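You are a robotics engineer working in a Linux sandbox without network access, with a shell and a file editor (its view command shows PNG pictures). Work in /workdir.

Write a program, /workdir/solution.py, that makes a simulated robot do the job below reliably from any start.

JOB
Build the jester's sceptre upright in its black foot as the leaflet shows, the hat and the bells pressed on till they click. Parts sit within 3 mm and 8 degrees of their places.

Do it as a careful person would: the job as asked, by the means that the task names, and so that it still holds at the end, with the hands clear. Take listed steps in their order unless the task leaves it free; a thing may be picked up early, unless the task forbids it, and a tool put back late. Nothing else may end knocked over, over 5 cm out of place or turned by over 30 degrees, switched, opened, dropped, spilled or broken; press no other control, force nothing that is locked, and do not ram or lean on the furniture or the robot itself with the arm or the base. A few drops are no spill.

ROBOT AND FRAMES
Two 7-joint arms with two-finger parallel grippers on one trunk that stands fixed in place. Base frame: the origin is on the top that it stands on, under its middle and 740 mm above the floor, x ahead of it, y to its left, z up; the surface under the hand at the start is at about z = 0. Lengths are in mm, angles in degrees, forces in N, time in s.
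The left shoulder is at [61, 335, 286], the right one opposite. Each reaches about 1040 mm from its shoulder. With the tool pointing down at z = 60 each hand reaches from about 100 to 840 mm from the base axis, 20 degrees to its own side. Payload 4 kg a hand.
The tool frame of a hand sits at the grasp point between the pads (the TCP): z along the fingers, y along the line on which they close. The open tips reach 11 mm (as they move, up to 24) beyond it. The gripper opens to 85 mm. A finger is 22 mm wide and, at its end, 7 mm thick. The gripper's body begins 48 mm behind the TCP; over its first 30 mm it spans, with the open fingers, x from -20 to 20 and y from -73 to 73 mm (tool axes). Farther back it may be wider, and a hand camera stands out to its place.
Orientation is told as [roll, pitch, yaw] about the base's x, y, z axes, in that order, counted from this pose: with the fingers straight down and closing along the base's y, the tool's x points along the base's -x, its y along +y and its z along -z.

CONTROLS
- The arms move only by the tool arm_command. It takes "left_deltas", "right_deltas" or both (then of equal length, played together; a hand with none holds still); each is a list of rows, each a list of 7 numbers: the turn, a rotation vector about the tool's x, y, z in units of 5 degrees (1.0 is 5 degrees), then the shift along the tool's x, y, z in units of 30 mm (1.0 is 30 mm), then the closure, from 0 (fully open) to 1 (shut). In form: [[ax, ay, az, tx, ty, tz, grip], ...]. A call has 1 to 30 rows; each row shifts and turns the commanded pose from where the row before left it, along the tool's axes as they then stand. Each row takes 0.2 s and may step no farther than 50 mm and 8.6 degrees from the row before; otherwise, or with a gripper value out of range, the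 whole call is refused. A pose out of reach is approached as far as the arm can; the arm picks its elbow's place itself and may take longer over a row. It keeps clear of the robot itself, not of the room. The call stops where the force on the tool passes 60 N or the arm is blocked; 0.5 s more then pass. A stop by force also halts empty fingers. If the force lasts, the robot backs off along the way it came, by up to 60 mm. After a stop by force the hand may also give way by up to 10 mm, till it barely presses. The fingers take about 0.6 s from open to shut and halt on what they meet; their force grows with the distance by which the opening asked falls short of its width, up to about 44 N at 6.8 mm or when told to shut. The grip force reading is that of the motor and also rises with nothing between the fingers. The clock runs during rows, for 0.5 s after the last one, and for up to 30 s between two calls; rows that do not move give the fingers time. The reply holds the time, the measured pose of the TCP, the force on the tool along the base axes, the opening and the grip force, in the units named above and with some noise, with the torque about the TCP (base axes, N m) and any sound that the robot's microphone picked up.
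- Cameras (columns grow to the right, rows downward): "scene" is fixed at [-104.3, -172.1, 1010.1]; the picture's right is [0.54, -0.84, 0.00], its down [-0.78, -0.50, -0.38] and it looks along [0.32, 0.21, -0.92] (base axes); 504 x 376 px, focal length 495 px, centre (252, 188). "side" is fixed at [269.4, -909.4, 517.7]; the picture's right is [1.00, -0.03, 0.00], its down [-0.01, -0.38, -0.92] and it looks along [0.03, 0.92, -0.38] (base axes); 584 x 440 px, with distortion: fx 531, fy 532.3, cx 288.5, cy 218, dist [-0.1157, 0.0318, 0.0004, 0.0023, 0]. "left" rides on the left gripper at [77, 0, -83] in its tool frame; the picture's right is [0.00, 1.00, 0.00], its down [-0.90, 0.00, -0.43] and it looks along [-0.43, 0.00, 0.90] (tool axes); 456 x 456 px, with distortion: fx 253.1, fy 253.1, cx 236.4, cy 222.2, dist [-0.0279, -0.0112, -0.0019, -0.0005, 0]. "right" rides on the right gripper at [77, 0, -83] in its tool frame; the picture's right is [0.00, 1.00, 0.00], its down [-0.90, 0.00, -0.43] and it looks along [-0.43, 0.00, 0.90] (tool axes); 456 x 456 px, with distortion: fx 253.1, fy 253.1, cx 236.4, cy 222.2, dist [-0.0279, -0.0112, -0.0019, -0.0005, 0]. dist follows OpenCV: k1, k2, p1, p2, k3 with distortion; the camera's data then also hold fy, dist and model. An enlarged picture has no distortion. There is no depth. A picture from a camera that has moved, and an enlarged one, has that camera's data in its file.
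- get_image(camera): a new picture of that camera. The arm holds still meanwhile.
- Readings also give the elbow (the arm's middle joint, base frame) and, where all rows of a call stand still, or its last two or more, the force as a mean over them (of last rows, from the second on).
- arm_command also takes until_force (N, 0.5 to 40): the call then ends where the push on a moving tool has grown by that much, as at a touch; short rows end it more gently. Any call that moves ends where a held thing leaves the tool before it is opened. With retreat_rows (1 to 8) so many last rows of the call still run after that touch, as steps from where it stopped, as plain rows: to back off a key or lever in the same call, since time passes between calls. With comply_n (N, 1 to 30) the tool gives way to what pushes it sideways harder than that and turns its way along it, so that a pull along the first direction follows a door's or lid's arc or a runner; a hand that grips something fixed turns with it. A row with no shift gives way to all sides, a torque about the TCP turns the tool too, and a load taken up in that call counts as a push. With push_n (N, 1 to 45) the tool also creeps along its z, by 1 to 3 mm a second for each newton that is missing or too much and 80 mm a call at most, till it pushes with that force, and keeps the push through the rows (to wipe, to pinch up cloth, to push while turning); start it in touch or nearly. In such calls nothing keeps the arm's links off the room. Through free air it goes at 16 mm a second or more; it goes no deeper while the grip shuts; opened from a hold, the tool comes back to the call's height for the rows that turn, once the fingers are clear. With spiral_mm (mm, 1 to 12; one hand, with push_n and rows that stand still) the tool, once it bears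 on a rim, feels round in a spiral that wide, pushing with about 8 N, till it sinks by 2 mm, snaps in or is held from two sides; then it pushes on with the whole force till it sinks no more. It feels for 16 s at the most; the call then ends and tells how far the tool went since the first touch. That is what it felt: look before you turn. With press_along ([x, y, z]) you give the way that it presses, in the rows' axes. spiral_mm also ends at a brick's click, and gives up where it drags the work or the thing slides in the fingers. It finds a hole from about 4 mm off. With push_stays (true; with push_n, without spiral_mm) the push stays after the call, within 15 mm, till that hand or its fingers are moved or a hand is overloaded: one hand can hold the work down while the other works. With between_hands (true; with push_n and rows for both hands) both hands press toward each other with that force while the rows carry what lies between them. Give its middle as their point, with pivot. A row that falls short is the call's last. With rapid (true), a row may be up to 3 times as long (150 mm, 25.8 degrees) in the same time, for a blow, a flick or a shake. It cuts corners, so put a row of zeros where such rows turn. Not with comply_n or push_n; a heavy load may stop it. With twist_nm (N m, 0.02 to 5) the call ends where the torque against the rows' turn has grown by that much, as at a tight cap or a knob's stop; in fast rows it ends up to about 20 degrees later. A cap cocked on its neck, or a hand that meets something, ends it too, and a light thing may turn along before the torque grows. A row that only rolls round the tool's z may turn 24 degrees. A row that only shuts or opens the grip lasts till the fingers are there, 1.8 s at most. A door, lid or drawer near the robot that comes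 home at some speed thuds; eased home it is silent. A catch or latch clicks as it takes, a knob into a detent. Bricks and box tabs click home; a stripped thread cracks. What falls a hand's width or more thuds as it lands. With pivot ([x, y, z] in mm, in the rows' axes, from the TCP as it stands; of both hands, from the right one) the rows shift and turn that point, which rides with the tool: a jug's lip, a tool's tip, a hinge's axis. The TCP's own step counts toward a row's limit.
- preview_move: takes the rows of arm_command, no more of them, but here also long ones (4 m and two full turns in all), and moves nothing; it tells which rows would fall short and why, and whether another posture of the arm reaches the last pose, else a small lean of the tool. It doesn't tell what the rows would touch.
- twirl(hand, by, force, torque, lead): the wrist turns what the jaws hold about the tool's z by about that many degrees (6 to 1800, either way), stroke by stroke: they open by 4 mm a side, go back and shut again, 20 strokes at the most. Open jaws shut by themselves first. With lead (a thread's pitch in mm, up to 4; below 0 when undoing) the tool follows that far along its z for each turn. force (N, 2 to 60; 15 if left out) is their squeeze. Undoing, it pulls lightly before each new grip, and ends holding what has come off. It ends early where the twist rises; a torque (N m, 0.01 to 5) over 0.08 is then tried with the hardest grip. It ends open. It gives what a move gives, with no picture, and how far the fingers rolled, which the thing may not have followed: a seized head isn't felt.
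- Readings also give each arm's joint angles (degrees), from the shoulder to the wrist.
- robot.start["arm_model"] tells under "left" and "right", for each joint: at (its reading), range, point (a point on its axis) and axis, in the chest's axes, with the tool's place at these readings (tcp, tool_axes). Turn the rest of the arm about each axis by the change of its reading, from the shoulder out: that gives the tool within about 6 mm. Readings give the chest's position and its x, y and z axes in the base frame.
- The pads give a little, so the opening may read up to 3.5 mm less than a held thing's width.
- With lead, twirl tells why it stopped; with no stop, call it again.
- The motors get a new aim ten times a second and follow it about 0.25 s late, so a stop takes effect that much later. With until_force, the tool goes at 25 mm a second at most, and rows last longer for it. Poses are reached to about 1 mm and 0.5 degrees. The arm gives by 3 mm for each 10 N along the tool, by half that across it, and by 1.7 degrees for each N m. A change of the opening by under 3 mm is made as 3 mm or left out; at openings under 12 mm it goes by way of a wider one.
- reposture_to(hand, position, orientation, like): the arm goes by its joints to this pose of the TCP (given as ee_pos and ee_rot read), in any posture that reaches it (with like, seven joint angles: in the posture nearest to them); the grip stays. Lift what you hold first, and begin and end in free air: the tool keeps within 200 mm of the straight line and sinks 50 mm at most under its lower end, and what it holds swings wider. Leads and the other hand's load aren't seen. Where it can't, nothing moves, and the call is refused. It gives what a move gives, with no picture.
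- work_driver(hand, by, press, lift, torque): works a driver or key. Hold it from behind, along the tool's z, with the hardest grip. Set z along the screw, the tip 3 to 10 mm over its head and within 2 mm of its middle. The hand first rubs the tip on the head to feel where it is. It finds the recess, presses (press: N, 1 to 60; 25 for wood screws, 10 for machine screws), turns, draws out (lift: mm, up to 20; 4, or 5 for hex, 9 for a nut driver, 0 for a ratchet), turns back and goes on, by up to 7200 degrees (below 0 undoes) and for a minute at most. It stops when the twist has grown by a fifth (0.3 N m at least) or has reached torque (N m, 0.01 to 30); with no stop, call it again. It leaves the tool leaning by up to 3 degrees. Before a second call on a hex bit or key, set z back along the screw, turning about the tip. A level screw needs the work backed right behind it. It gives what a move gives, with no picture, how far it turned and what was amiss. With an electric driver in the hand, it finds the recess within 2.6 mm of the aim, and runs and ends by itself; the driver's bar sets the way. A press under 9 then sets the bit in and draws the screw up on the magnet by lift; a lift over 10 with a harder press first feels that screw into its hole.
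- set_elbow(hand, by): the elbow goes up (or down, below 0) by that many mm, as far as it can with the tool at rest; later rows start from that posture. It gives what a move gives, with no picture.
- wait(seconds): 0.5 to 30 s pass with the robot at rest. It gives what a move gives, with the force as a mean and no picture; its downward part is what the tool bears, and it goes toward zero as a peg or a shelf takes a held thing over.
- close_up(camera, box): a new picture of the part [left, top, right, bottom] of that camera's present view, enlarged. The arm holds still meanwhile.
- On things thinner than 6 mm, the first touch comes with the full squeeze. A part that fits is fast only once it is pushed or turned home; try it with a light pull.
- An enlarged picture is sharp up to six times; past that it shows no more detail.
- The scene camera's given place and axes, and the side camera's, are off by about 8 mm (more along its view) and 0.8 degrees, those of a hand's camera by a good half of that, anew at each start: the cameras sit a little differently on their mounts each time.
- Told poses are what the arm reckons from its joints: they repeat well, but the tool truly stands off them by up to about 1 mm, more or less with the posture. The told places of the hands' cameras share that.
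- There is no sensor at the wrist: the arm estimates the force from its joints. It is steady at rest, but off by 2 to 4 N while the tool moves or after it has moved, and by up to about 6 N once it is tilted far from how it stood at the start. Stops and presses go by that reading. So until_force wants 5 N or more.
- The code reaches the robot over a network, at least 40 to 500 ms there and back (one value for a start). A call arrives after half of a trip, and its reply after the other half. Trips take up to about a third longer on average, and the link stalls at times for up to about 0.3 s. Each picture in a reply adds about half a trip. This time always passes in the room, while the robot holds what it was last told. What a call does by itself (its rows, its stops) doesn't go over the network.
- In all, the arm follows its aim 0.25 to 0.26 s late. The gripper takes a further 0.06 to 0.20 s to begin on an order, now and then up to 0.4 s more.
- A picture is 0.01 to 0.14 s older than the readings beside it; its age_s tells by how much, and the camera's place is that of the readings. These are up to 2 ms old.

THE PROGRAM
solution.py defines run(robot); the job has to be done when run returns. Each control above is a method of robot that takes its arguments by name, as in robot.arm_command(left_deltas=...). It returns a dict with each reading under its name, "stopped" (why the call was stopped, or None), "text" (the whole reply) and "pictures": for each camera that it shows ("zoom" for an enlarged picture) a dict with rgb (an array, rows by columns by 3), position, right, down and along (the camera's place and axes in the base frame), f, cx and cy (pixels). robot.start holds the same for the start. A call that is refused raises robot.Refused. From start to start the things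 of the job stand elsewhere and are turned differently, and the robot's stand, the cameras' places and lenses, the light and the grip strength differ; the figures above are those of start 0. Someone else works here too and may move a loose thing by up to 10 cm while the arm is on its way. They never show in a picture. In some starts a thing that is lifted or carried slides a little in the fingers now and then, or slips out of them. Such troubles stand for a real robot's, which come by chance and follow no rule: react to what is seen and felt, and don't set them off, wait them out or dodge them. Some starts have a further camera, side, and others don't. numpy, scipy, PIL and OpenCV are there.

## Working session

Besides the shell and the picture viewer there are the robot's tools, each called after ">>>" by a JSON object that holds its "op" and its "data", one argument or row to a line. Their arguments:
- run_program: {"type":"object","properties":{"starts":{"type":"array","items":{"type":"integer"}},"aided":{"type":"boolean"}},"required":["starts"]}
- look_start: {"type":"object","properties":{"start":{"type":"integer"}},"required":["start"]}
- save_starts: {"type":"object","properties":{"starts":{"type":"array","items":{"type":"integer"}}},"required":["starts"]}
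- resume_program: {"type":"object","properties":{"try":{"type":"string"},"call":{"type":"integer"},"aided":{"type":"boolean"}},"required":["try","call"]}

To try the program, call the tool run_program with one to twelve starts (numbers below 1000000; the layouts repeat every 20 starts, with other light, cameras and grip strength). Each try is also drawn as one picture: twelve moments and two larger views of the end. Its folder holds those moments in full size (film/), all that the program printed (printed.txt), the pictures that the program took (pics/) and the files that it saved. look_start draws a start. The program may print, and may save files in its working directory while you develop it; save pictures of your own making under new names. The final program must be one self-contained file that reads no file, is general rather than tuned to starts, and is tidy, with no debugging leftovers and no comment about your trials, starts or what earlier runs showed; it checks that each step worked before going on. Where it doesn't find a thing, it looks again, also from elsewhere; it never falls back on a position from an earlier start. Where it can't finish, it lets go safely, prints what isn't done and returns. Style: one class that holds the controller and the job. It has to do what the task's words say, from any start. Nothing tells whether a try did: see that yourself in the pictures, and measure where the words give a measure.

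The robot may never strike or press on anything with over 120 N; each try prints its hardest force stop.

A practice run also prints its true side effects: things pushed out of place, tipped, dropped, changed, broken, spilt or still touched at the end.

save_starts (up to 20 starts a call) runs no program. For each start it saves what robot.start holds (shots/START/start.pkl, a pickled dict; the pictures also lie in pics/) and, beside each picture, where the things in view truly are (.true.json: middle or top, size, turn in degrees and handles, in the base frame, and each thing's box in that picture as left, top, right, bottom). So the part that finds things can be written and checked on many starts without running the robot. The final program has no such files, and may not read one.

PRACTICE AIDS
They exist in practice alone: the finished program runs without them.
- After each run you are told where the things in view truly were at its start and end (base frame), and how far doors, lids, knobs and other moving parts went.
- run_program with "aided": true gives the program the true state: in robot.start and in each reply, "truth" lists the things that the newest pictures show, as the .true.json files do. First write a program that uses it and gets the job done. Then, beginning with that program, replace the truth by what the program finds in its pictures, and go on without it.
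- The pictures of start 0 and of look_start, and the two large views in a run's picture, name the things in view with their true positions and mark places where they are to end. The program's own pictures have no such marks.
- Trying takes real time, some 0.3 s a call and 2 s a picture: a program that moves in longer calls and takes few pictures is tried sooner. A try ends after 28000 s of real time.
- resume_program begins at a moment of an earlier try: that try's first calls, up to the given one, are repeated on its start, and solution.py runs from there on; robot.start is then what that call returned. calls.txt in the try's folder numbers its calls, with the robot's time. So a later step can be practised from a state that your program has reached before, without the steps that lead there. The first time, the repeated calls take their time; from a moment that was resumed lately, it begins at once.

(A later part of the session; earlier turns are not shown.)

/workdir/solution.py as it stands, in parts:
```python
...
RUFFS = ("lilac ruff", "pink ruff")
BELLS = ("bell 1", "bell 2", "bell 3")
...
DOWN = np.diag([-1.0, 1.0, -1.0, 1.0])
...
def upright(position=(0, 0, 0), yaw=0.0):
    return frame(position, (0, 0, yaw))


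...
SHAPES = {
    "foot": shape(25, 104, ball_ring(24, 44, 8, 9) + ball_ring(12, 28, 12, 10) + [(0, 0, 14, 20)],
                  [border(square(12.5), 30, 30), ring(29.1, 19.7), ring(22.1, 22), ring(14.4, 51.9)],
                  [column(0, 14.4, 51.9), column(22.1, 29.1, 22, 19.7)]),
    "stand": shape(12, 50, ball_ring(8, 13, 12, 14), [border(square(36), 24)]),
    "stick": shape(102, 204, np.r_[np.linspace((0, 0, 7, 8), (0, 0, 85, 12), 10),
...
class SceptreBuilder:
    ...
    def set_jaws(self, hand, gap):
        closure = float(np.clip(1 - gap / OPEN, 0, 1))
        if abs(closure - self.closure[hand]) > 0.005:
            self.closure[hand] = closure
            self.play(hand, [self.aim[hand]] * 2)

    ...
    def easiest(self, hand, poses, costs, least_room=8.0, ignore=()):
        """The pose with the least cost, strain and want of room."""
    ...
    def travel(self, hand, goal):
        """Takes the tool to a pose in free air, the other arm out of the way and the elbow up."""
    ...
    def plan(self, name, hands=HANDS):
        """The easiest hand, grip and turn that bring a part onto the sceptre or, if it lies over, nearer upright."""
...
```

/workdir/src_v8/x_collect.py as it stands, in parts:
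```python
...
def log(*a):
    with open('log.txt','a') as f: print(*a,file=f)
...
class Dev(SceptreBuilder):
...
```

```bash
cd /workdir && cat src/c_motion.py
```

```text
    # ---- Readings and plain moves ----

    def tool(self, hand):
        """The measured pose of the TCP, reckoned as the hand's camera reckons its own."""
        turn = Rotation.from_euler("xyz", self.reply[hand + "_ee_rot"], degrees=True)
        return frame(self.reply[hand + "_ee_pos"] + self.offset[hand], turn.as_rotvec(degrees=True)) @ DOWN

    def gap(self, hand):
        return self.reply[hand + "_finger_gap"]

    def force(self, hand):
        return np.array(self.reply[hand + "_wrist_force"])

    def joints(self, hand):
        return np.array(self.reply[hand + "_joint angles"])

    def note(self, reply):
        """Keeps a reply's readings and any click that it reports."""
        self.reply = reply
        for line in reply["text"].splitlines():
            if line.startswith("heard") and ("snap" in line or "click" in line):
                self.clicked = True

    def rows(self, hand, poses):
        steps = [inverse(a) @ b for a, b in zip([self.aim[hand], *poses], poses)]
        return [[*map(float, turn_of(step) / 5), *map(float, step[:3, 3] / 30), self.closure[hand]]
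                for step in steps]

    def play(self, hand, poses, **options):
        """Takes the tool through closely spaced poses; False if it was stopped on the way."""
        for first in range(0, len(poses), 30):
            batch = poses[first:first + 30]
            self.note(self.robot.arm_command(**{hand + "_deltas": self.rows(hand, batch)}, **options))
            stopped = bool(self.reply["stopped"]) or "out of reach" in self.reply["text"]
            miss = inverse(batch[-1]) @ self.tool(hand)
            astray = length(miss[:3, 3]) > 1.8 or length(turn_of(miss)) > 0.9
            self.aim[hand] = self.tool(hand) if stopped or astray else batch[-1]
            if stopped:
                return False
        return True

    def slide(self, hand, goal, step=15.0, **options):
        """Moves straight to a pose; False if it was stopped on the way."""
        start = self.aim[hand]
        change = inverse(start) @ goal
        shift, turn = change[:3, 3], turn_of(change)
        count = int(max(length(shift) / step, length(turn) / 6)) + 1
        poses = [start @ frame(shift * share, turn * share) for share in np.arange(1, count + 1) / count]
        return self.play(hand, poses + [goal], **options)

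    def settle(self, hand, goal, within=0.35):
        """Works the measured pose close to the goal against the joints' friction."""
        for _ in range(6):
            now = self.tool(hand)
            shift, turn = goal[:3, 3] - now[:3, 3], turn_of(goal @ inverse(now))
            point = self.held.grasp[:3, 3] if self.holds(hand) else (0, 0, 20)
            miss = (apply(goal, point) - apply(now, point)) * (1, 1, 0.5)
            if length(miss) < within and length(turn) < 0.6:
                break
            turn = turn * 0.6 * (length(turn) > 0.3)
            shift = apply(goal, point) - apply(turned(now, turn, now[:3, 3]), point)
            self.slide(hand, moved(turned(self.aim[hand], turn, now[:3, 3]), 0.7 * shift))
        self.aim[hand] = goal

    def set_jaws(self, hand, gap):
        closure = float(np.clip(1 - gap / OPEN, 0, 1))
        if abs(closure - self.closure[hand]) > 0.005:
            self.closure[hand] = closure
            self.play(hand, [self.aim[hand]] * 2)

    def holds(self, hand):
        return self.held is not None and self.held.hand == hand

    # ---- What the arms can reach and what they would touch ----

    def kinematics(self, hand, angles):
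        """Tool poses, joint places and joint axes for rows of joint angles."""
        model = self.arms[hand]
        chain = np.tile(frame(self.reply["chest position"]), (len(angles), 1, 1))
        places, axes = [], []
        for point, axis, zero, angle in zip(model["point"], model["axis"], model["at"], angles.T):
            places.append(chain[:, :3, :3] @ point + chain[:, :3, 3])
            axes.append(chain[:, :3, :3] @ axis)
            link = np.tile(np.eye(4), (len(angles), 1, 1))
            link[:, :3, :3] = Rotation.from_rotvec(np.outer(angle - zero, axis), degrees=True).as_matrix()
            link[:, :3, 3] = point - link[:, :3, :3] @ point
            chain = chain @ link
        tool = frame(model["tcp"])
        tool[:3, :3] = np.transpose(model["tool_axes"])
        return chain @ tool, np.stack(places, 1), np.stack(axes, 1)

    def stand(self, hand):
        """Where the arm's first axis meets the table."""
        return np.array(self.arms[hand]["point"][0]) * (1, 1, 0)

    def to_polar(self, hand, pose):
        """A tool pose as radius and bearing from the arm's stand, height, swing and yaw."""
        offset, flipped = pose[:3, 3] - self.stand(hand), pose @ DOWN
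        return np.array([length(offset[:2]), bearing(offset), offset[2],
                         *swing_to(flipped[:3, 2])[:2], yaw_of(flipped)])

    def from_polar(self, hand, polar):
        poses = np.tile(np.eye(4), (len(polar), 1, 1))
        swing = Rotation.from_rotvec(polar[:, 3:] * (1, 1, 0), degrees=True)
        poses[:, :3, :3] = (swing * Rotation.from_rotvec(polar[:, 3:] * UP, degrees=True)).as_matrix()
        poses[:, :3, 3] = self.stand(hand) + polar[:, :1] * heading(polar[:, 1]) + polar[:, 2:3] * UP
        return poses @ DOWN

    def rehearse(self, hand, angles, paths, elbow_up=False):
        """Follows polar paths with the least joint motion, as the arm does, or with the elbow kept up.

        Gives each path's strain (0 is easy, over 100 is out of reach) and its joint places.
        """
        angles = np.tile(angles, (len(paths), 1))
        low, high = np.transpose(self.arms[hand]["range"])
        comfort = np.array([30, 20, 30, 8, 30, 20, 35])
        strain, trace = np.zeros(len(paths)), []
        for polar in np.swapaxes(paths, 0, 1):
            goal = self.from_polar(hand, polar)
            for _ in range(3):
                pose, places, axes = self.kinematics(hand, angles)
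                miss = np.c_[(goal - pose)[:, :3, 3] / 300, np.radians(turn_of(goal @ inverse(pose)))]
                moves = np.concatenate([np.cross(axes, pose[:, None, :3, 3] - places) / 300, axes], 2)
                moves[:, 2] *= not elbow_up
                weights = np.linalg.solve(np.swapaxes(moves, 1, 2) @ moves + 1e-3 * np.eye(6), miss[..., None])
                angles = angles + np.clip(np.degrees(moves @ weights)[..., 0], -25, 25)
            room = np.minimum(angles - low, high - angles)
            now = 60 * np.sum(np.maximum(1 - room / comfort, 0) ** 2, 1)
            now += 60 * np.maximum(1 - np.abs(angles[:, 5]) / 20, 0) + np.maximum(35 - angles[:, 3], 0)
            now += 0.7 * np.maximum(np.abs(angles[:, 2]) - 60, 0)
            strain = np.maximum(strain, now * min(len(trace) / 4, 1) ** 2
                                + 1000 * ((length(miss) > 0.02) | (room.min(1) < -0.5)))
            trace.append(places)
        return (strain + now) / 2, np.stack(trace, 1)

    def strain(self, hand, poses):
        """How hard each pose is to reach from the arm's usual posture, its links' room and setbacks counted."""
        start = self.to_polar(hand, self.kinematics(hand, READY[None])[0][0])
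        goals = np.array([self.to_polar(hand, pose) for pose in poses])
        goals[:, 5] = start[5] + wrap(goals[:, 5] - start[5])
        other_way = goals.copy()
        other_way[:, 5] -= 360 * np.sign(goals[:, 5] - start[5])
        shares = np.linspace(0, 1, 13)[1:, None]
        paths = start + shares * (np.r_[goals, other_way] - start)[:, None]
        strain, places = self.rehearse(hand, READY, paths, elbow_up=True)
        strain += 4 * np.maximum(30 - self.link_room(places[:, -1], self.obstacles(hand)), 0)
        strain = strain.reshape(2, -1).min(0)
        for failed in self.setbacks[hand]:
            strain += 50 * ((length((poses - failed)[:, :2, 3]) < 40) & (length(turn_of(poses @ inverse(failed))) < 25))
        return strain

    def obstacles(self, hand, ignore=()):
        """Balls (x, y, z, radius) round the parts, the camera pole and the other arm where it rests."""
        balls = [[(10, 0, 50, 65), (20, 0, 95, 55)], np.linspace((10, 0, 120, 35), (-120, 0, 600, 35), 14)]
        for name, pose in self.places.items():
            if name not in ignore and not (self.held and self.held.name == name):
                balls.append(self.balls(name, pose))
        other = HANDS[hand == "left"]
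        tool, places, _ = self.kinematics(other, self.joints(other)[None])
        corners = [self.stand(other), *places[0, [1, 3, 5]], apply(tool[0], (0, 0, -50))]
        if self.at_work != other:
            balls += [np.linspace([*a, 55], [*b, 55], 10) for a, b in zip(corners, corners[1:])]
        balls.append(np.linspace([*self.stand(hand), 50], [*self.stand(hand) + 300 * UP, 55], 8))
        return np.concatenate(balls)

    @staticmethod
    def balls(name, pose):
        balls = SHAPES[name].balls
        return np.c_[apply(pose, balls[:, :3]), balls[:, 3]]

    def surroundings_room(self, points):
        """Distance from the leaflet leaning behind the board and from the laundry to its right.

        Until the board is found, the hands keep high and near.
        """
        if self.board is None:
            return np.minimum(points[..., 2] - 240, 570 - points[..., 0])
        x, y, z = np.moveaxis(points - self.board, -1, 0)
        behind = np.minimum((BOARD_HALF[0] + 20 + 0.67 * z - x) * 0.83, BOARD_HALF[0] + 235 - x)
        basket = np.max([BOARD_HALF[1] + 40 + y, 100 - x, z - 115], 0)
        shirts = np.maximum(BOARD_HALF[1] + 130 + y, z - 50)
        return np.min([behind, basket, shirts], 0)

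    def link_room(self, places, balls):
        """Free room round the forearm and wrist, for rows of joint places."""
        points = np.concatenate([np.linspace(places[:, 3], places[:, 5], 8, axis=1),
                                 np.linspace(places[:, 5], places[:, 6], 5, axis=1)], 1)
        room = (length(points[:, :, None] - balls[:, :3]) - balls[:, 3]).min(2)
        return np.minimum(room, np.minimum(self.surroundings_room(points), points[..., 2])).min(1) - 48

    def hand_room(self, pose, gap, balls):
        """Free room round the gripper; its bulky parts count as 4 mm larger."""
        boxes = gripper_boxes(gap)
        local = apply(inverse(pose), balls[:, :3])[:, None]
        outside = np.maximum(boxes[:, 0] - local, local - boxes[:, 1])
        room = length(np.maximum(outside, 0)) + np.minimum(outside.max(2), 0) - balls[:, 3:]
        picks = np.indices((2, 2, 2)).reshape(3, -1).T
        corners = apply(pose, boxes[:, picks, np.arange(3)])
        bulky = boxes[:, 1, 0] > 11
        return min((room - 4 * bulky).min(), self.surroundings_room(corners).min(),
                   corners[bulky, :, 2].min() - BOARD_TOP)

    def room(self, hand, pose, balls):
        """Free room round the gripper as it is now and round the part that it carries."""
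        room = self.hand_room(pose, self.gap(hand), balls)
        if self.holds(hand):
            load = self.balls(self.held.name, pose @ self.held.grasp)[:, None]
            room = min(room, (length(load[..., :3] - balls[:, :3]) - load[..., 3] - balls[:, 3]).min(),
                       self.surroundings_room(load[..., :3]).min() - 10, load[..., 2].min() - BOARD_TOP)
        return room

    def easiest(self, hand, poses, costs, least_room=8.0, ignore=()):
        """The pose with the least cost, strain and want of room."""
        poses, costs, balls = np.array(poses), np.array(costs, float), self.obstacles(hand, ignore)
        best, lowest = None, 250.0
        for batch in np.array_split(np.argsort(costs), len(costs) // 48 + 1):
            if len(batch) == 0 or costs[batch[0]] > lowest:
                break
            room = np.array([self.room(hand, pose, balls) for pose in poses[batch]])
            total = costs[batch] + self.strain(hand, poses[batch]) + np.maximum(20 - room, 0)
            total[room < least_room] = np.inf
            if total.min() < lowest:
                best, lowest = poses[batch[total.argmin()]], total.min()
        if best is None:
            raise RuntimeError(f"the {hand} hand has no room there")
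        return best

    # ---- Moves through free air ----

    def routes(self, hand, goal, scatter):
        """Polar paths to a pose, turning either way round: direct, or over the top by scattered corners."""
        start, end = self.to_polar(hand, self.aim[hand]), self.to_polar(hand, goal)
        near = start[5] + wrap(end[5] - start[5])
        routes = []
        for end[5] in (near, near - 360 * np.sign(near - start[5])):
            routes.append(np.array([start, end]))
            for height in np.unique(np.maximum([0, 170, TRAVEL_HEIGHT, TRAVEL_HEIGHT + 60], max(start[2], end[2]))):
                reach = np.sqrt(max(705 ** 2 - (height + 25) ** 2, 400 ** 2))
                first, last = (np.r_[min(polar[0], reach), polar[1], height, polar[3:]] for polar in (start, end))
                half = (first + last) / 2
                for middle in (half, np.r_[330, half[1:]], np.r_[330, first[1:]], np.r_[330, last[1:]],
                               np.r_[first[:3], last[3:]], np.r_[last[:3], first[3:]],
                               np.r_[last[:3], 0, 0, last[5]], np.r_[first[:3], 0, 0, first[5]]):
                    shake = scatter * self.dice.normal(0, (50, 7, 30, 5, 5, 20), (3, 6))
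                    routes.append(np.array([start, *(shake + [first, middle, last]), end]))
        return [self.pace(route) for route in routes]

    @staticmethod
    def pace(corners):
        """Splits a polar route into rows that start and end gently."""
        path = []
        for a, b in zip(corners, corners[1:]):
            change = b - a
            way = length(change[:3] * (1, np.radians(max(a[0], b[0])), 1))
            rows = max(way / 42, (length(change[3:5]) + abs(change[5])) / 8)
            if rows > 1e-3:
                speeds = np.r_[0.4, np.ones(int(np.ceil(max(rows - 0.8, 0)))), 0.4]
                path.extend(a + np.outer(np.cumsum(speeds) / speeds.sum(), change))
        return np.array(path + [corners[-1]])

    def find_route(self, hand, goal):
        """A short, easy route that keeps clear of everything, as poses; None if there is none."""
        balls, start = self.obstacles(hand), self.to_polar(hand, self.aim[hand])
        ends = [(pose[:2, 3], self.room(hand, pose, balls) - 1.5) for pose in (self.aim[hand], goal)]
        best, lowest = None, 300.0
        for scatter in (0, 0.5, 1, 1, 1.5):
            paths = self.routes(hand, goal, scatter)
            coarse = np.array([path[np.linspace(0, len(path) - 1, 30).round().astype(int)] for path in paths])
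            strain, places = self.rehearse(hand, self.joints(hand), coarse)
            costs = strain + [len(path) for path in paths]
            for index in np.argsort(costs, kind="stable"):
                if costs[index] >= lowest:
                    break
                links = self.link_room(places[index], balls)
                cost = costs[index] + 3 * max(min(25, links[0], links[-1]) - links.min(), 0) + max(20 - links[-1], 0)
                if cost >= lowest or links.min() < min(5, links[0] - 1) or strain[index] > 100:
                    continue
                path = np.repeat(np.r_[[start], paths[index]], 2, 0)
                squeeze = 0.0
                for pose in self.from_polar(hand, (path[2:] + path[1:-1]) / 2):
                    room = self.room(hand, pose, balls)
                    wanted = min(16, *(free + 0.03 * length(pose[:2, 3] - end) for end, free in ends))
                    squeeze = max(squeeze, 8 * (wanted - room) if room >= min(wanted, 5) else np.inf)
                    if cost + squeeze >= lowest:
                        break
                else:
                    if self.previewed(hand, self.from_polar(hand, coarse[index])):
                        best, lowest = list(self.from_polar(hand, paths[index])), cost + squeeze
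            if best is not None and lowest < len(best) + strain.min() + 25:
                break
        return best

    def previewed(self, hand, poses):
        """Whether the robot itself expects to reach all these poses."""
        return "short" not in self.robot.preview_move(**{hand + "_deltas": self.rows(hand, poses)})["text"]

    def travel(self, hand, goal):
        """Takes the tool to a pose in free air, the other arm out of the way and the elbow up."""
        other = HANDS[hand == "left"]
        if self.at_work == other:
            self.park(other)
        poses = self.find_route(hand, goal) if abs(self.joints(hand)[2]) < 75 else None
        if poses is None:
            self.park(hand)
            poses = self.find_route(hand, goal)
        self.at_work = hand
        if poses is None or not self.play(hand, poses):
            self.setbacks[hand].append(goal)
            reason = f"was stopped ({self.reply['stopped'] or 'out of reach'})" if poses else "finds no clear way"
            raise RuntimeError(f"the {hand} hand {reason}")
        if abs(np.prod(np.sin(np.radians(self.joints(hand)[1:3])))) > 0.2:
            self.note(self.robot.set_elbow(hand=hand, by=200))
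            self.aim[hand] = self.tool(hand)

    def park(self, hand):
        """Swings the arm out to its own side and restores its usual posture there."""
        side = 1 if hand == "left" else -1
        yaw = yaw_of(self.aim[hand] @ DOWN) - bearing(self.aim[hand][:3, 3] - self.stand(hand))
        for out, turn in product((55, 25, 0), (np.clip(yaw % 360, 70, 290), 180)):
            polar = np.array([[370, angle, TRAVEL_HEIGHT + 30, 0, 0, angle + turn]
                              for angle in (out * side, 55 * side)])
            reached, home = self.from_polar(hand, polar)
            poses = self.find_route(hand, reached)
            if poses is not None:
                break
        if poses is None or not self.play(hand, poses):
            raise RuntimeError(f"the {hand} hand cannot draw back")
        self.at_work = None
        posture = np.array([-55.0, 10, 0, 90, 0, 80, side * (180 - turn)])
        if np.abs(self.joints(hand) - posture).max() > 25:
            self.note(self.robot.reposture_to(hand=hand, position=home[:3, 3].tolist(), like=posture.tolist(),
                                              orientation=[0.0, 0.0, float(wrap(polar[1, 5]))]))
            self.aim[hand] = self.tool(hand)
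```

```bash
cd /workdir && cat src/x_collect.py tools/mk.sh tmp/drop.py tools/resume.py tools/sum.py
```

```text
import pickle, time
def log(*a):
    with open('log.txt','a') as f: print(*a,file=f)
NAMES={'striped stick':'stick','large lilac ruff':'lilac ruff','small pink ruff':'pink ruff','jester head':'head','jester hat':'hat','iron foot':'foot',**{b:b for b in BEADS}}
def true_pose(t):
    return upright(t['centre'],t['yaw'])@frame(turn=(t['tilt'],0,0))@upright((0,0,-t['size'][2]/2),90)
class Spy:
    def __init__(s,r): s.r=r;s.start=r.start;s.Refused=r.Refused;s.truth={};s.bells=[];s.see(r.start);s.n=0
    def see(s,rep):
        bells=[]
        for t in rep.get('truth',[]):
            if t['name'] in NAMES: s.truth[NAMES[t['name']]]=t
            if t['name']=='gold bell': bells.append(t)
        free=list(BELLS)
        D=lambda t,b: length(np.array(t['centre'])-s.truth[b]['centre']) if b in s.truth else 50
        for t in sorted(bells,key=lambda t:min(D(t,b) for b in BELLS)):
            b=min(free,key=lambda b:D(t,b));free.remove(b);s.truth[b]=t
    def __getattr__(s,k):
        def call(**a):
            rep=getattr(s.r,k)(**a);s.see(rep);s.n+=1
            for l in rep['text'].split('\n'):
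                if k not in('close_up','get_image') and not l.startswith(('left_','right_','chest','time_s','every row')) and k not in('set_elbow','preview_move') and 'joints allow' not in l and 'as much as was asked' not in l: log('   !',s.n,k,l[:250])
            return rep
        return call
def brief(x):
    if isinstance(x,np.ndarray) and x.shape==(4,4): return f"({x[0,3]:.1f},{x[1,3]:.1f},{x[2,3]:.1f} y{yaw_of(x):.1f} t{tilt_of(x):.1f})"
    if isinstance(x,(float,np.floating)): return f"{x:.1f}"
    return str(x)[:40] if isinstance(x,(str,int,list,set,tuple)) else ''
class Dev(SceptreBuilder):
    data=None;stage=''
    def view(s,c,p):
        v=super().view(c,p)
        if s.data is not None:
            v.id=len(s.data);s.data.append((s.stage,s.held and s.held.name,SimpleNamespace(**vars(v)),dict(s.robot.truth),dict(s.places),dict(s.correction),s.held and s.held.grasp))
        return v
    quiet=0
    def locate(s,n,v,g):
        s.quiet+=1;r=super().locate(n,v,g);views=[v];s.quiet-=1
        if r is not None: log('    locate',n,views[0].id,brief(r),s.err(n,r))
        return r
    def err(s,n,P):
        n={'tip':'stick','handle':'stick','tenon':'stick'}.get(n,n)
        if n not in s.robot.truth: return ''
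        T=min((true_pose(s.robot.truth[b]) for b in (BELLS if n in BELLS else [n]) if b in s.robot.truth),key=lambda T:length((T-P)[:3,3]))
        return f"err {(apply(P,SHAPES[n].middle*(n in ROUND))-apply(T,SHAPES[n].middle*(n in ROUND))).round(1)} y{wrap(yaw_of(P)-yaw_of(T),45 if n in RUFFS else 1e-3 if n in BEADS+BELLS else 360):.0f} T{tilt_of(T):.0f}"
    def align_turned(s,n,P,turns,views,*a):
        s.quiet+=1;r=super().align_turned(n,P,turns,views,*a);s.quiet-=1
        if not s.quiet: log('    fit',n,views[-1].id,brief(r[0]),f"{r[1]:.2f}",s.err(n,r[0]))
        return r
    def align(s,n,P,views,*a):
        r=super().align(n,P,views,*a)
        if not s.quiet: log('    fit',n,views[-1].id,brief(r[0]),f"{r[1]:.2f}",s.err(n,r[0]))
        return r
def traced(k):
    def f(s,*a):
        s.stage=k;log('' if k=='add' else ' ',k,f"#{s.robot.n}",*map(brief,a),*([a[1].hand,round(a[1].cost),round(a[1].turn),s.to_polar(a[1].hand,a[1].grip).round()] if k=='grip' else [brief(s.tool(s.held.hand)@s.held.grasp),s.gap(s.held.hand)] if k=='let_go' else []))
        try: r=getattr(SceptreBuilder,k)(s,*a)
        except Exception as e:
            if k in('add','get_ready','put_back'): log('FAIL',k,f"#{s.robot.n}",e)
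            raise
        return r
    return f
for k in 'add get_ready park survey calibrate examine grip measure_sceptre insert let_go inspect turn_back press put_back'.split(): setattr(Dev,k,traced(k))
def run(robot):
    s=Dev(Spy(robot));t=time.time();s.data=[]
    try: s.build()
    finally:
        pickle.dump((s.data,None,s.cameras),open('data.pkl','wb'));log('real',round(time.time()-t),'cpu',round(time.process_time()))
cd /workdir; cat src/{a_head,b_shapes,c_motion,d_vision,e_find,f_job}.py > solution.py; [ "$1" = final ] || cat src/x_collect.py >> solution.py; python3 -c "exec(open('solution.py').read())"

_grip=Dev.grip
def grip(s,name,plan):
    _grip(s,name,plan)
    if not hasattr(s,'drops'):
        r=np.random.default_rng(int(abs(s.correction['left'].sum())*1e6))
        s.drops={str(r.choice(RUFFS)),str(r.choice(['head','hat'])),str(r.choice(BELLS+BEADS[:1]))}
    if name in s.drops:
        s.drops.remove(name);log('FAIL (practice drop)',name);s.set_jaws(plan.hand,SHAPES[name].width+5);s.set_jaws(plan.hand,0)
Dev.grip=grip
"python3 tools/resume.py 014_35 PICTURE_INDEX < code : dev solution.py that restores the state kept with that picture and runs the code (s = builder)"
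import sys,pickle,base64,os,textwrap
os.system('bash /workdir/tools/mk.sh')
n,st=sys.argv[1].split('_');data,_,cams=pickle.load(open(f'/workdir/runs/{n}_start{st}/data.pkl','rb'));d=data[int(sys.argv[2])]
start=pickle.load(open(f'/workdir/shots/{int(st)%20}/start.pkl','rb'))
blob=base64.b64encode(pickle.dumps((start['arm_model'],d[4],d[5],d[2].camera,d[1],d[6])))
open('/workdir/solution.py','a').write(f'''
def run(robot):
    import base64
    arms,places,corr,hand,held,grasp=pickle.loads(base64.b64decode({blob!r}))
    r=Spy(robot);r.start=dict(r.wait(seconds=.5));r.start['arm_model']=arms;r.start['pictures']={{h:r.get_image(camera=h)['pictures'][h] for h in HANDS}}
    s=Dev(r);s.data=[];s.places=places;s.correction=corr;s.calibrated=set(HANDS);s.at_work=hand;s.board=apply(places['foot'],(45,0,-11));t=time.time()
    s.built=[n for n in ORDER if n in places and n!=held and length((places[n]-places['foot'])[:2,3])<48];s.finished=list(s.built)
    for h in HANDS: s.closure[h]=float(np.clip(1-s.gap(h)/OPEN,0,1))
    if held: s.held=SimpleNamespace(name=held,hand=hand,turn=0,rest=places[held],grasp=grasp);s.closure[hand]=1.
    try:
{textwrap.indent(sys.stdin.read()," "*8)}
    finally:
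        pickle.dump((s.data,None,s.cameras),open('data.pkl','wb'));log('real',round(time.time()-t))
''')
"odd lines of a batch's logs: python3 tools/sum.py 013"
import sys,glob,re
for d in sorted(glob.glob(f'/workdir/runs/{sys.argv[1]}*'),key=lambda d:int(d.split('start')[1])):
    L=open(d+'/log.txt').read().split('\n');print('==',d.split('/')[-1],L[-2]);part=stage='';seen={}
    for l in L:
        w=l.split()
        if not w: continue
        odd=False
        if w[0]=='add': part=' '.join(w[2:])
        if w[0] in('fit','locate'):
            m=re.search(r'\) (\d\.\d\d)',l);e=re.search(r'err \[(.*?)\] y(-?\d+)',l)
            odd=bool(m and float(m[1])<.55 and not(w[1]=='tenon' and stage=='insert')) or bool(e and part and (max(abs(float(x)) for x in e[1].split())>2.6 or (abs(int(e[2]))>5 and w[1] not in('head','tenon'))))
            odd|=w[0]=='locate' and part!='' and w[1]!='hat'
        elif w[0] in('!','FAIL'): odd='snap' not in l and not(stage=='press' and 'touch' in l)
        else:
            stage=w[0];odd=w[0] in('turn_back',) or(w[0]=='survey' and part)
        if odd:
            k=(part,stage,w[0]);seen[k]=seen.get(k,0)+1
            if seen[k]<=2: print(f'  [{part}/{stage}]',re.sub(' +',' ',l.strip())[:130])
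```

```bash
cd /workdir && cat > tmp/turns.py <<'EOF'

_grip=Dev.grip
def grip(s,name,plan):
    _grip(s,name,plan)
    if not hasattr(s,'rr'):
        s.rr=np.random.default_rng(int(abs(s.correction['left'].sum())*1e6));s.drops={str(s.rr.choice(BELLS))}
    s.extra=0
    if name in (*RUFFS,'head'):
        s.extra=s.rr.choice([-1,1])*s.rr.uniform(9,20);s.held.turn+=s.extra;log('FAIL (practice turn)',name,round(s.extra))
    if name in s.drops:
        s.drops.remove(name);h=plan.hand
        spots=[(-20,335),(40,380),(-170,150),(-90,420)] if h=='left' else [(-170,-100),(-190,40),(-20,335),(-60,-325)]
        p=s.board+(*spots[s.rr.integers(4)],75)
        poses=[upright(p,y)@DOWN for y in range(0,360,30)]
        s.travel(h,s.easiest(h,poses,np.zeros(12)))
        log('FAIL (practice drop)',name,p.round());s.set_jaws(h,SHAPES[name].width+5);s.set_jaws(h,0)
Dev.grip=grip
_mount=Dev.mount
def mount(s,name):
    _mount(s,name);s.places[name]=s.places[name]@upright(yaw=-s.extra)
Dev.mount=mount
EOF
bash tools/mk.sh && cat tmp/turns.py >> solution.py && python3 -c "exec(open('solution.py').read())"
```

```text
(no output)
```

>>> {"op": "run_program", "data": {
  "starts": [139,146,101,102,103,104],
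  "aided": true
}}

```text
start 139: the program ran to its end; ended at 1028 s after 689 calls; force stops 0; side effects: none; picture: runs/032_start139/film.png
truly, at the start (base frame, mm): striped stick middle [418.0, -335.0, 117.0], turned -90.0 degrees; green bead middle [268.0, 66.0, 19.0], turned -162.0 degrees; yellow bead middle [403.0, -193.0, 19.0], turned -112.0 degrees; red bead middle [341.0, 17.0, 19.0], turned -90.0 degrees; large lilac ruff middle [408.0, -10.0, 23.0], turned -90.0 degrees; small pink ruff middle [398.0, 80.0, 23.0], turned -90.0 degrees; jester head middle [396.0, -131.0, 30.0], turned -2.0 degrees; jester hat middle [409.0, -261.0, 23.0], turned -10.0 degrees; gold bell middle [353.0, -40.0, 19.0], turned 143.0 degrees; gold bell middle [253.0, -197.0, 19.0], turned -142.0 degrees; gold bell middle [352.0, -330.0, 19.0], turned 117.0 degrees; sceptre leaflet middle [629.0, -101.0, 133.0], turned -90.0 degrees; teal painting t-shirt middle [570.0, -614.0, 36.0], its own corners (two of the hem, then the upper outer ends) [[649.0, -609.0, 5.0], [577.0, -618.0, 5.0], [521.0, -516.0, 5.0], [625.0, -691.0, 5.0]], the middle of its top edge [486.0, -591.0, 9.0], 20% lying open; shirt basket middle [573.0, -605.0, 45.0], turned 90.0 degrees; folded teal t-shirt middle [313.0, -655.0, 31.0], turned -89.0 degrees; folded teal t-shirt middle [323.0, -651.0, 10.0], turned -91.0 degrees
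truly, at the end (base frame, mm): striped stick middle [298.0, -120.0, 123.0], turned -91.0 degrees; green bead middle [298.0, -120.0, 119.0], turned -171.0 degrees; yellow bead middle [298.0, -120.0, 134.0], turned -115.0 degrees; red bead middle [298.0, -120.0, 150.0], turned -96.0 degrees; large lilac ruff middle [298.0, -120.0, 162.0], turned -135.0 degrees; small pink ruff middle [298.0, -120.0, 169.0], turned -91.0 degrees; jester head middle [298.0, -120.0, 191.0], turned -90.0 degrees; jester hat middle [298.0, -120.0, 236.0], turned -91.0 degrees; gold bell middle [353.0, -40.0, 19.0], turned 143.0 degrees; gold bell middle [364.0, 181.0, 8.0], turned 86.0 degrees; gold bell middle [298.0, -120.0, 263.0], turned 117.0 degrees; folded teal t-shirt middle [313.0, -655.0, 31.0], turned -89.0 degrees; folded teal t-shirt middle [323.0, -651.0, 10.0], turned -91.0 degrees; red tape gun middle [187.0, -886.0, 29.0], turned 10.0 degrees; teal painting t-shirt middle [570.0, -614.0, 36.0], its own corners (two of the hem, then the upper outer ends) [[649.0, -609.0, 5.0], [577.0, -618.0, 5.0], [521.0, -516.0, 5.0], [625.0, -691.0, 5.0]], the middle of its top edge [486.0, -591.0, 9.0], 20% lying open; shirt basket middle [573.0, -605.0, 45.0], turned 90.0 degrees
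Trouble: the bell 2 slipped out of the fingers
Trouble: the fingers touched something beside the bell 2
Trouble: the fingers touched something beside the bell 2
Trouble: the fingers touched something beside the bell 2
Trouble: the fingers touched something beside the bell 2
Trouble: the fingers touched something beside the bell 2
Not done: bell 2, bell 3

start 146: the program ran to its end; ended at 762 s after 581 calls; force stops 0; side effects: none; picture: runs/032_start146/film.png
truly, at the start (base frame, mm): striped stick middle [368.0, -185.0, 117.0], turned -90.0 degrees; green bead middle [203.0, 123.0, 19.0], turned 22.0 degrees; yellow bead middle [224.0, 176.0, 19.0], turned -176.0 degrees; red bead middle [265.0, -58.0, 19.0], turned 166.0 degrees; large lilac ruff middle [358.0, 140.0, 23.0], turned -90.0 degrees; small pink ruff middle [348.0, 230.0, 23.0], turned -90.0 degrees; jester head middle [348.0, 3.0, 30.0], turned 88.0 degrees; jester hat middle [338.0, -85.0, 36.0], turned -90.0 degrees; gold bell middle [219.0, -109.0, 19.0], turned 38.0 degrees; gold bell middle [293.0, -139.0, 19.0], turned 178.0 degrees; gold bell middle [209.0, -149.0, 19.0], turned 95.0 degrees; sceptre leaflet middle [549.0, -6.0, 133.0], turned -87.0 degrees; teal painting t-shirt middle [520.0, -464.0, 36.0], its own corners (two of the hem, then the upper outer ends) [[599.0, -460.0, 5.0], [527.0, -468.0, 5.0], [471.0, -366.0, 5.0], [575.0, -541.0, 5.0]], the middle of its top edge [436.0, -441.0, 9.0], 20% lying open; shirt basket middle [523.0, -455.0, 45.0], turned 90.0 degrees; sceptre work board middle [293.0, 30.0, 18.0], turned -90.0 degrees; iron foot middle [248.0, 30.0, 26.0], turned -90.0 degrees
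truly, at the end (base frame, mm): striped stick middle [248.0, 30.0, 123.0], turned -90.0 degrees; green bead middle [248.0, 30.0, 119.0], turned 14.0 degrees; yellow bead middle [248.0, 31.0, 134.0], turned -167.0 degrees; red bead middle [248.0, 30.0, 150.0], turned 173.0 degrees; large lilac ruff middle [248.0, 30.0, 162.0], turned -90.0 degrees; small pink ruff middle [248.0, 31.0, 169.0], turned -89.0 degrees; jester head middle [249.0, 30.0, 191.0], turned -88.0 degrees; jester hat middle [248.0, 30.0, 236.0], turned -89.0 degrees; gold bell middle [248.0, 30.0, 263.0], turned 39.0 degrees; gold bell middle [248.0, -10.0, 258.0], turned -167.0 degrees; gold bell middle [248.0, 70.0, 258.0], turned 51.0 degrees; folded teal t-shirt middle [263.0, -505.0, 31.0], turned -89.0 degrees; red tape gun middle [137.0, -736.0, 29.0], turned 10.0 degrees; folded teal t-shirt middle [273.0, -501.0, 10.0], turned -91.0 degrees; teal painting t-shirt middle [520.0, -464.0, 36.0], its own corners (two of the hem, then the upper outer ends) [[599.0, -460.0, 5.0], [527.0, -468.0, 5.0], [471.0, -366.0, 5.0], [575.0, -541.0, 5.0]], the middle of its top edge [436.0, -441.0, 9.0], 20% lying open; brown carton left top flap middle [228.0, -910.0, 8.0], turned to 0.0 degrees (shut 90.0, open 0.0)
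truly, parts that move: brown carton left top flap turns from 90 (shut) to 0 (open) degrees: 0 at the start, 0 to 0 on the way, 0 at the end
Trouble: the left hand has no room there
The sceptre is built.

start 101: the program ran to its end; ended at 903 s after 654 calls; force stops 0; side effects: none; picture: runs/032_start101/film.png
truly, at the start (base frame, mm): striped stick middle [418.0, -285.0, 117.0], turned -90.0 degrees; green bead middle [260.0, 15.0, 19.0], turned -145.0 degrees; yellow bead middle [298.0, 128.0, 19.0], turned 81.0 degrees; red bead middle [341.0, 67.0, 19.0], turned -90.0 degrees; large lilac ruff middle [408.0, 40.0, 23.0], turned -90.0 degrees; small pink ruff middle [398.0, 130.0, 23.0], turned -90.0 degrees; jester head middle [421.0, -58.0, 30.0], turned -143.0 degrees; jester hat middle [388.0, -185.0, 36.0], turned -90.0 degrees; gold bell middle [331.0, -207.0, 19.0], turned -13.0 degrees; gold bell middle [430.0, -152.0, 19.0], turned 110.0 degrees; gold bell middle [342.0, -253.0, 19.0], turned -60.0 degrees; teal painting t-shirt middle [570.0, -564.0, 36.0], its own corners (two of the hem, then the upper outer ends) [[649.0, -559.0, 5.0], [577.0, -568.0, 5.0], [521.0, -466.0, 5.0], [625.0, -641.0, 5.0]], the middle of its top edge [486.0, -541.0, 9.0], 20% lying open; shirt basket middle [573.0, -555.0, 45.0], turned 90.0 degrees; folded teal t-shirt middle [313.0, -605.0, 31.0], turned -89.0 degrees; folded teal t-shirt middle [323.0, -601.0, 10.0], turned -91.0 degrees; iron foot middle [298.0, -70.0, 26.0], turned -90.0 degrees
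truly, at the end (base frame, mm): striped stick middle [298.0, -70.0, 123.0], turned -90.0 degrees; green bead middle [298.0, -70.0, 119.0], turned -133.0 degrees; yellow bead middle [298.0, -70.0, 134.0], turned 89.0 degrees; red bead middle [298.0, -70.0, 150.0], turned -87.0 degrees; large lilac ruff middle [298.0, -70.0, 162.0], turned -90.0 degrees; small pink ruff middle [298.0, -70.0, 169.0], turned -90.0 degrees; jester head middle [298.0, -70.0, 191.0], turned -90.0 degrees; jester hat middle [298.0, -70.0, 236.0], turned -89.0 degrees; gold bell middle [298.0, -30.0, 258.0], turned -12.0 degrees; gold bell middle [298.0, -110.0, 258.0], turned 95.0 degrees; gold bell middle [298.0, -70.0, 263.0], turned -131.0 degrees; folded teal t-shirt middle [313.0, -605.0, 31.0], turned -89.0 degrees; folded teal t-shirt middle [323.0, -601.0, 10.0], turned -91.0 degrees; red tape gun middle [187.0, -836.0, 29.0], turned 10.0 degrees; teal painting t-shirt middle [570.0, -564.0, 36.0], its own corners (two of the hem, then the upper outer ends) [[649.0, -559.0, 5.0], [577.0, -568.0, 5.0], [521.0, -466.0, 5.0], [625.0, -641.0, 5.0]], the middle of its top edge [486.0, -541.0, 9.0], 20% lying open
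Trouble: the right hand has no room there
The sceptre is built.

start 102: the program ran to its end; ended at 959 s after 731 calls; force stops 0; side effects: none; picture: runs/032_start102/film.png
truly, at the start (base frame, mm): striped stick middle [418.0, -235.0, 117.0], turned -90.0 degrees; green bead middle [332.0, 165.0, 19.0], turned 49.0 degrees; yellow bead middle [284.0, 84.0, 19.0], turned -127.0 degrees; red bead middle [277.0, 177.0, 19.0], turned -67.0 degrees; large lilac ruff middle [408.0, 90.0, 23.0], turned -90.0 degrees; small pink ruff middle [398.0, 180.0, 23.0], turned -90.0 degrees; jester head middle [422.0, -31.0, 30.0], turned 175.0 degrees; jester hat middle [388.0, -135.0, 36.0], turned -90.0 degrees; gold bell middle [346.0, -118.0, 19.0], turned -133.0 degrees; gold bell middle [271.0, -203.0, 19.0], turned 160.0 degrees; gold bell middle [360.0, -216.0, 19.0], turned 24.0 degrees; sceptre leaflet middle [610.0, -49.0, 133.0], turned -86.0 degrees; sceptre work board middle [343.0, -20.0, 18.0], turned -90.0 degrees; teal painting t-shirt middle [570.0, -514.0, 36.0], its own corners (two of the hem, then the upper outer ends) [[649.0, -509.0, 5.0], [577.0, -518.0, 5.0], [521.0, -416.0, 5.0], [625.0, -591.0, 5.0]], the middle of its top edge [486.0, -491.0, 9.0], 20% lying open; shirt basket middle [573.0, -505.0, 45.0], turned 90.0 degrees; iron foot middle [298.0, -20.0, 26.0], turned -90.0 degrees
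truly, at the end (base frame, mm): striped stick middle [298.0, -20.0, 123.0], turned -90.0 degrees; green bead middle [299.0, -20.0, 119.0], turned 44.0 degrees; yellow bead middle [298.0, -20.0, 134.0], turned -124.0 degrees; red bead middle [298.0, -20.0, 150.0], turned -72.0 degrees; large lilac ruff middle [299.0, -20.0, 162.0], turned -90.0 degrees; small pink ruff middle [298.0, -20.0, 169.0], turned -90.0 degrees; jester head middle [299.0, -20.0, 191.0], turned -91.0 degrees; jester hat middle [298.0, -20.0, 236.0], turned -90.0 degrees; gold bell middle [346.0, -118.0, 19.0], turned -133.0 degrees; gold bell middle [54.0, 173.0, 7.0], turned 77.0 degrees; gold bell middle [298.0, -20.0, 263.0], turned 24.0 degrees; folded teal t-shirt middle [313.0, -555.0, 31.0], turned -89.0 degrees; folded teal t-shirt middle [323.0, -551.0, 10.0], turned -91.0 degrees; red tape gun middle [187.0, -786.0, 29.0], turned 10.0 degrees
Trouble: the bell 2 slipped out of the fingers
Trouble: not found: bell 2
Trouble: not found: bell 2
Trouble: not found: bell 2
Trouble: not found: bell 2
Trouble: not found: bell 2
Not done: bell 2, bell 3

start 103: the program ran to its end; ended at 1121 s after 825 calls; force stops 0; side effects: none; picture: runs/032_start103/film.png
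truly, at the start (base frame, mm): striped stick middle [418.0, -185.0, 117.0], turned -90.0 degrees; green bead middle [340.0, 113.0, 19.0], turned 179.0 degrees; yellow bead middle [262.0, 138.0, 19.0], turned -103.0 degrees; red bead middle [341.0, 167.0, 19.0], turned -90.0 degrees; large lilac ruff middle [408.0, 140.0, 23.0], turned -90.0 degrees; small pink ruff middle [398.0, 230.0, 23.0], turned -90.0 degrees; jester head middle [402.0, -9.0, 30.0], turned -30.0 degrees; jester hat middle [258.0, -170.0, 23.0], turned 172.0 degrees; gold bell middle [377.0, -74.0, 19.0], turned 124.0 degrees; gold bell middle [417.0, -140.0, 19.0], turned -165.0 degrees; gold bell middle [340.0, -180.0, 19.0], turned 97.0 degrees; iron foot middle [298.0, 30.0, 26.0], turned -90.0 degrees; sceptre leaflet middle [606.0, -14.0, 133.0], turned -86.0 degrees; sceptre work board middle [343.0, 30.0, 18.0], turned -90.0 degrees; teal painting t-shirt middle [570.0, -464.0, 36.0], its own corners (two of the hem, then the upper outer ends) [[649.0, -459.0, 5.0], [577.0, -468.0, 5.0], [521.0, -366.0, 5.0], [625.0, -541.0, 5.0]], the middle of its top edge [486.0, -441.0, 9.0], 20% lying open; shirt basket middle [573.0, -455.0, 45.0], turned 90.0 degrees
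truly, at the end (base frame, mm): striped stick middle [298.0, 30.0, 123.0], turned -90.0 degrees; green bead middle [298.0, 31.0, 119.0], turned 176.0 degrees; yellow bead middle [298.0, 31.0, 134.0], turned -112.0 degrees; red bead middle [297.0, 30.0, 150.0], turned -96.0 degrees; large lilac ruff middle [298.0, 30.0, 162.0], turned -90.0 degrees; small pink ruff middle [298.0, 30.0, 169.0], turned -90.0 degrees; jester head middle [298.0, 30.0, 191.0], turned -90.0 degrees; jester hat middle [297.0, 31.0, 237.0], turned -89.0 degrees; gold bell middle [297.0, 71.0, 259.0], turned 126.0 degrees; gold bell middle [298.0, -9.0, 259.0], turned -74.0 degrees; gold bell middle [297.0, 31.0, 264.0], turned 98.0 degrees; red tape gun middle [187.0, -736.0, 29.0], turned 10.0 degrees; folded teal t-shirt middle [313.0, -505.0, 31.0], turned -89.0 degrees; folded teal t-shirt middle [323.0, -501.0, 10.0], turned -91.0 degrees; brown carton left top flap middle [278.0, -910.0, 8.0], turned to 0.0 degrees (shut 90.0, open 0.0)
truly, parts that move: brown carton left top flap turns from 90 (shut) to 0 (open) degrees: 0 at the start, 0 to 0 on the way, 0 at the end
Trouble: the right hand was stopped (stopped in row 7 (right hand): the held thing left the tool; the commanded pose is now the measured one)
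Trouble: the head slipped out of the fingers
Trouble: the bell 3 slipped out of the fingers
The sceptre is built.

start 104: the program ran to its end; ended at 1097 s after 744 calls; force stops 0; side effects: none; picture: runs/032_start104/film.png
truly, at the start (base frame, mm): striped stick middle [318.0, -235.0, 117.0], turned -90.0 degrees; green bead middle [177.0, 105.0, 19.0], turned -168.0 degrees; yellow bead middle [163.0, 184.0, 19.0], turned 144.0 degrees; red bead middle [241.0, 117.0, 19.0], turned -90.0 degrees; large lilac ruff middle [308.0, 90.0, 23.0], turned -90.0 degrees; small pink ruff middle [298.0, 180.0, 23.0], turned -90.0 degrees; jester head middle [308.0, -20.0, 30.0], turned -90.0 degrees; jester hat middle [313.0, -158.0, 23.0], turned -41.0 degrees; gold bell middle [227.0, -136.0, 19.0], turned -54.0 degrees; gold bell middle [198.0, -175.0, 19.0], turned -90.0 degrees; gold bell middle [177.0, -140.0, 19.0], turned 24.0 degrees; sceptre leaflet middle [520.0, -63.0, 133.0], turned -89.0 degrees; teal painting t-shirt middle [470.0, -514.0, 36.0], its own corners (two of the hem, then the upper outer ends) [[549.0, -510.0, 5.0], [477.0, -518.0, 5.0], [421.0, -416.0, 5.0], [525.0, -591.0, 5.0]], the middle of its top edge [386.0, -491.0, 9.0], 20% lying open; shirt basket middle [473.0, -505.0, 45.0], turned 90.0 degrees; sceptre work board middle [243.0, -20.0, 18.0], turned -90.0 degrees; iron foot middle [198.0, -20.0, 26.0], turned -90.0 degrees
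truly, at the end (base frame, mm): striped stick middle [198.0, -20.0, 123.0], turned -90.0 degrees; green bead middle [198.0, -19.0, 119.0], turned -171.0 degrees; yellow bead middle [198.0, -20.0, 134.0], turned 137.0 degrees; red bead middle [198.0, -20.0, 150.0], turned -90.0 degrees; large lilac ruff middle [198.0, -19.0, 162.0], turned -90.0 degrees; small pink ruff middle [199.0, -20.0, 169.0], turned -90.0 degrees; jester head middle [198.0, -20.0, 191.0], turned -88.0 degrees; jester hat middle [198.0, -20.0, 236.0], turned -90.0 degrees; gold bell middle [198.0, -60.0, 258.0], turned -129.0 degrees; gold bell middle [198.0, 20.0, 258.0], turned -108.0 degrees; gold bell middle [198.0, -20.0, 263.0], turned 23.0 degrees; folded teal t-shirt middle [213.0, -555.0, 31.0], turned -89.0 degrees; folded teal t-shirt middle [223.0, -551.0, 10.0], turned -91.0 degrees; red tape gun middle [87.0, -786.0, 29.0], turned 10.0 degrees; teal painting t-shirt middle [470.0, -514.0, 36.0], its own corners (two of the hem, then the upper outer ends) [[549.0, -510.0, 5.0], [477.0, -518.0, 5.0], [421.0, -416.0, 5.0], [525.0, -591.0, 5.0]], the middle of its top edge [386.0, -491.0, 9.0], 20% lying open; shirt basket middle [473.0, -505.0, 45.0], turned 90.0 degrees
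Trouble: the fingers missed the yellow bead
Trouble: the bell 2 slipped out of the fingers
The sceptre is built.
```

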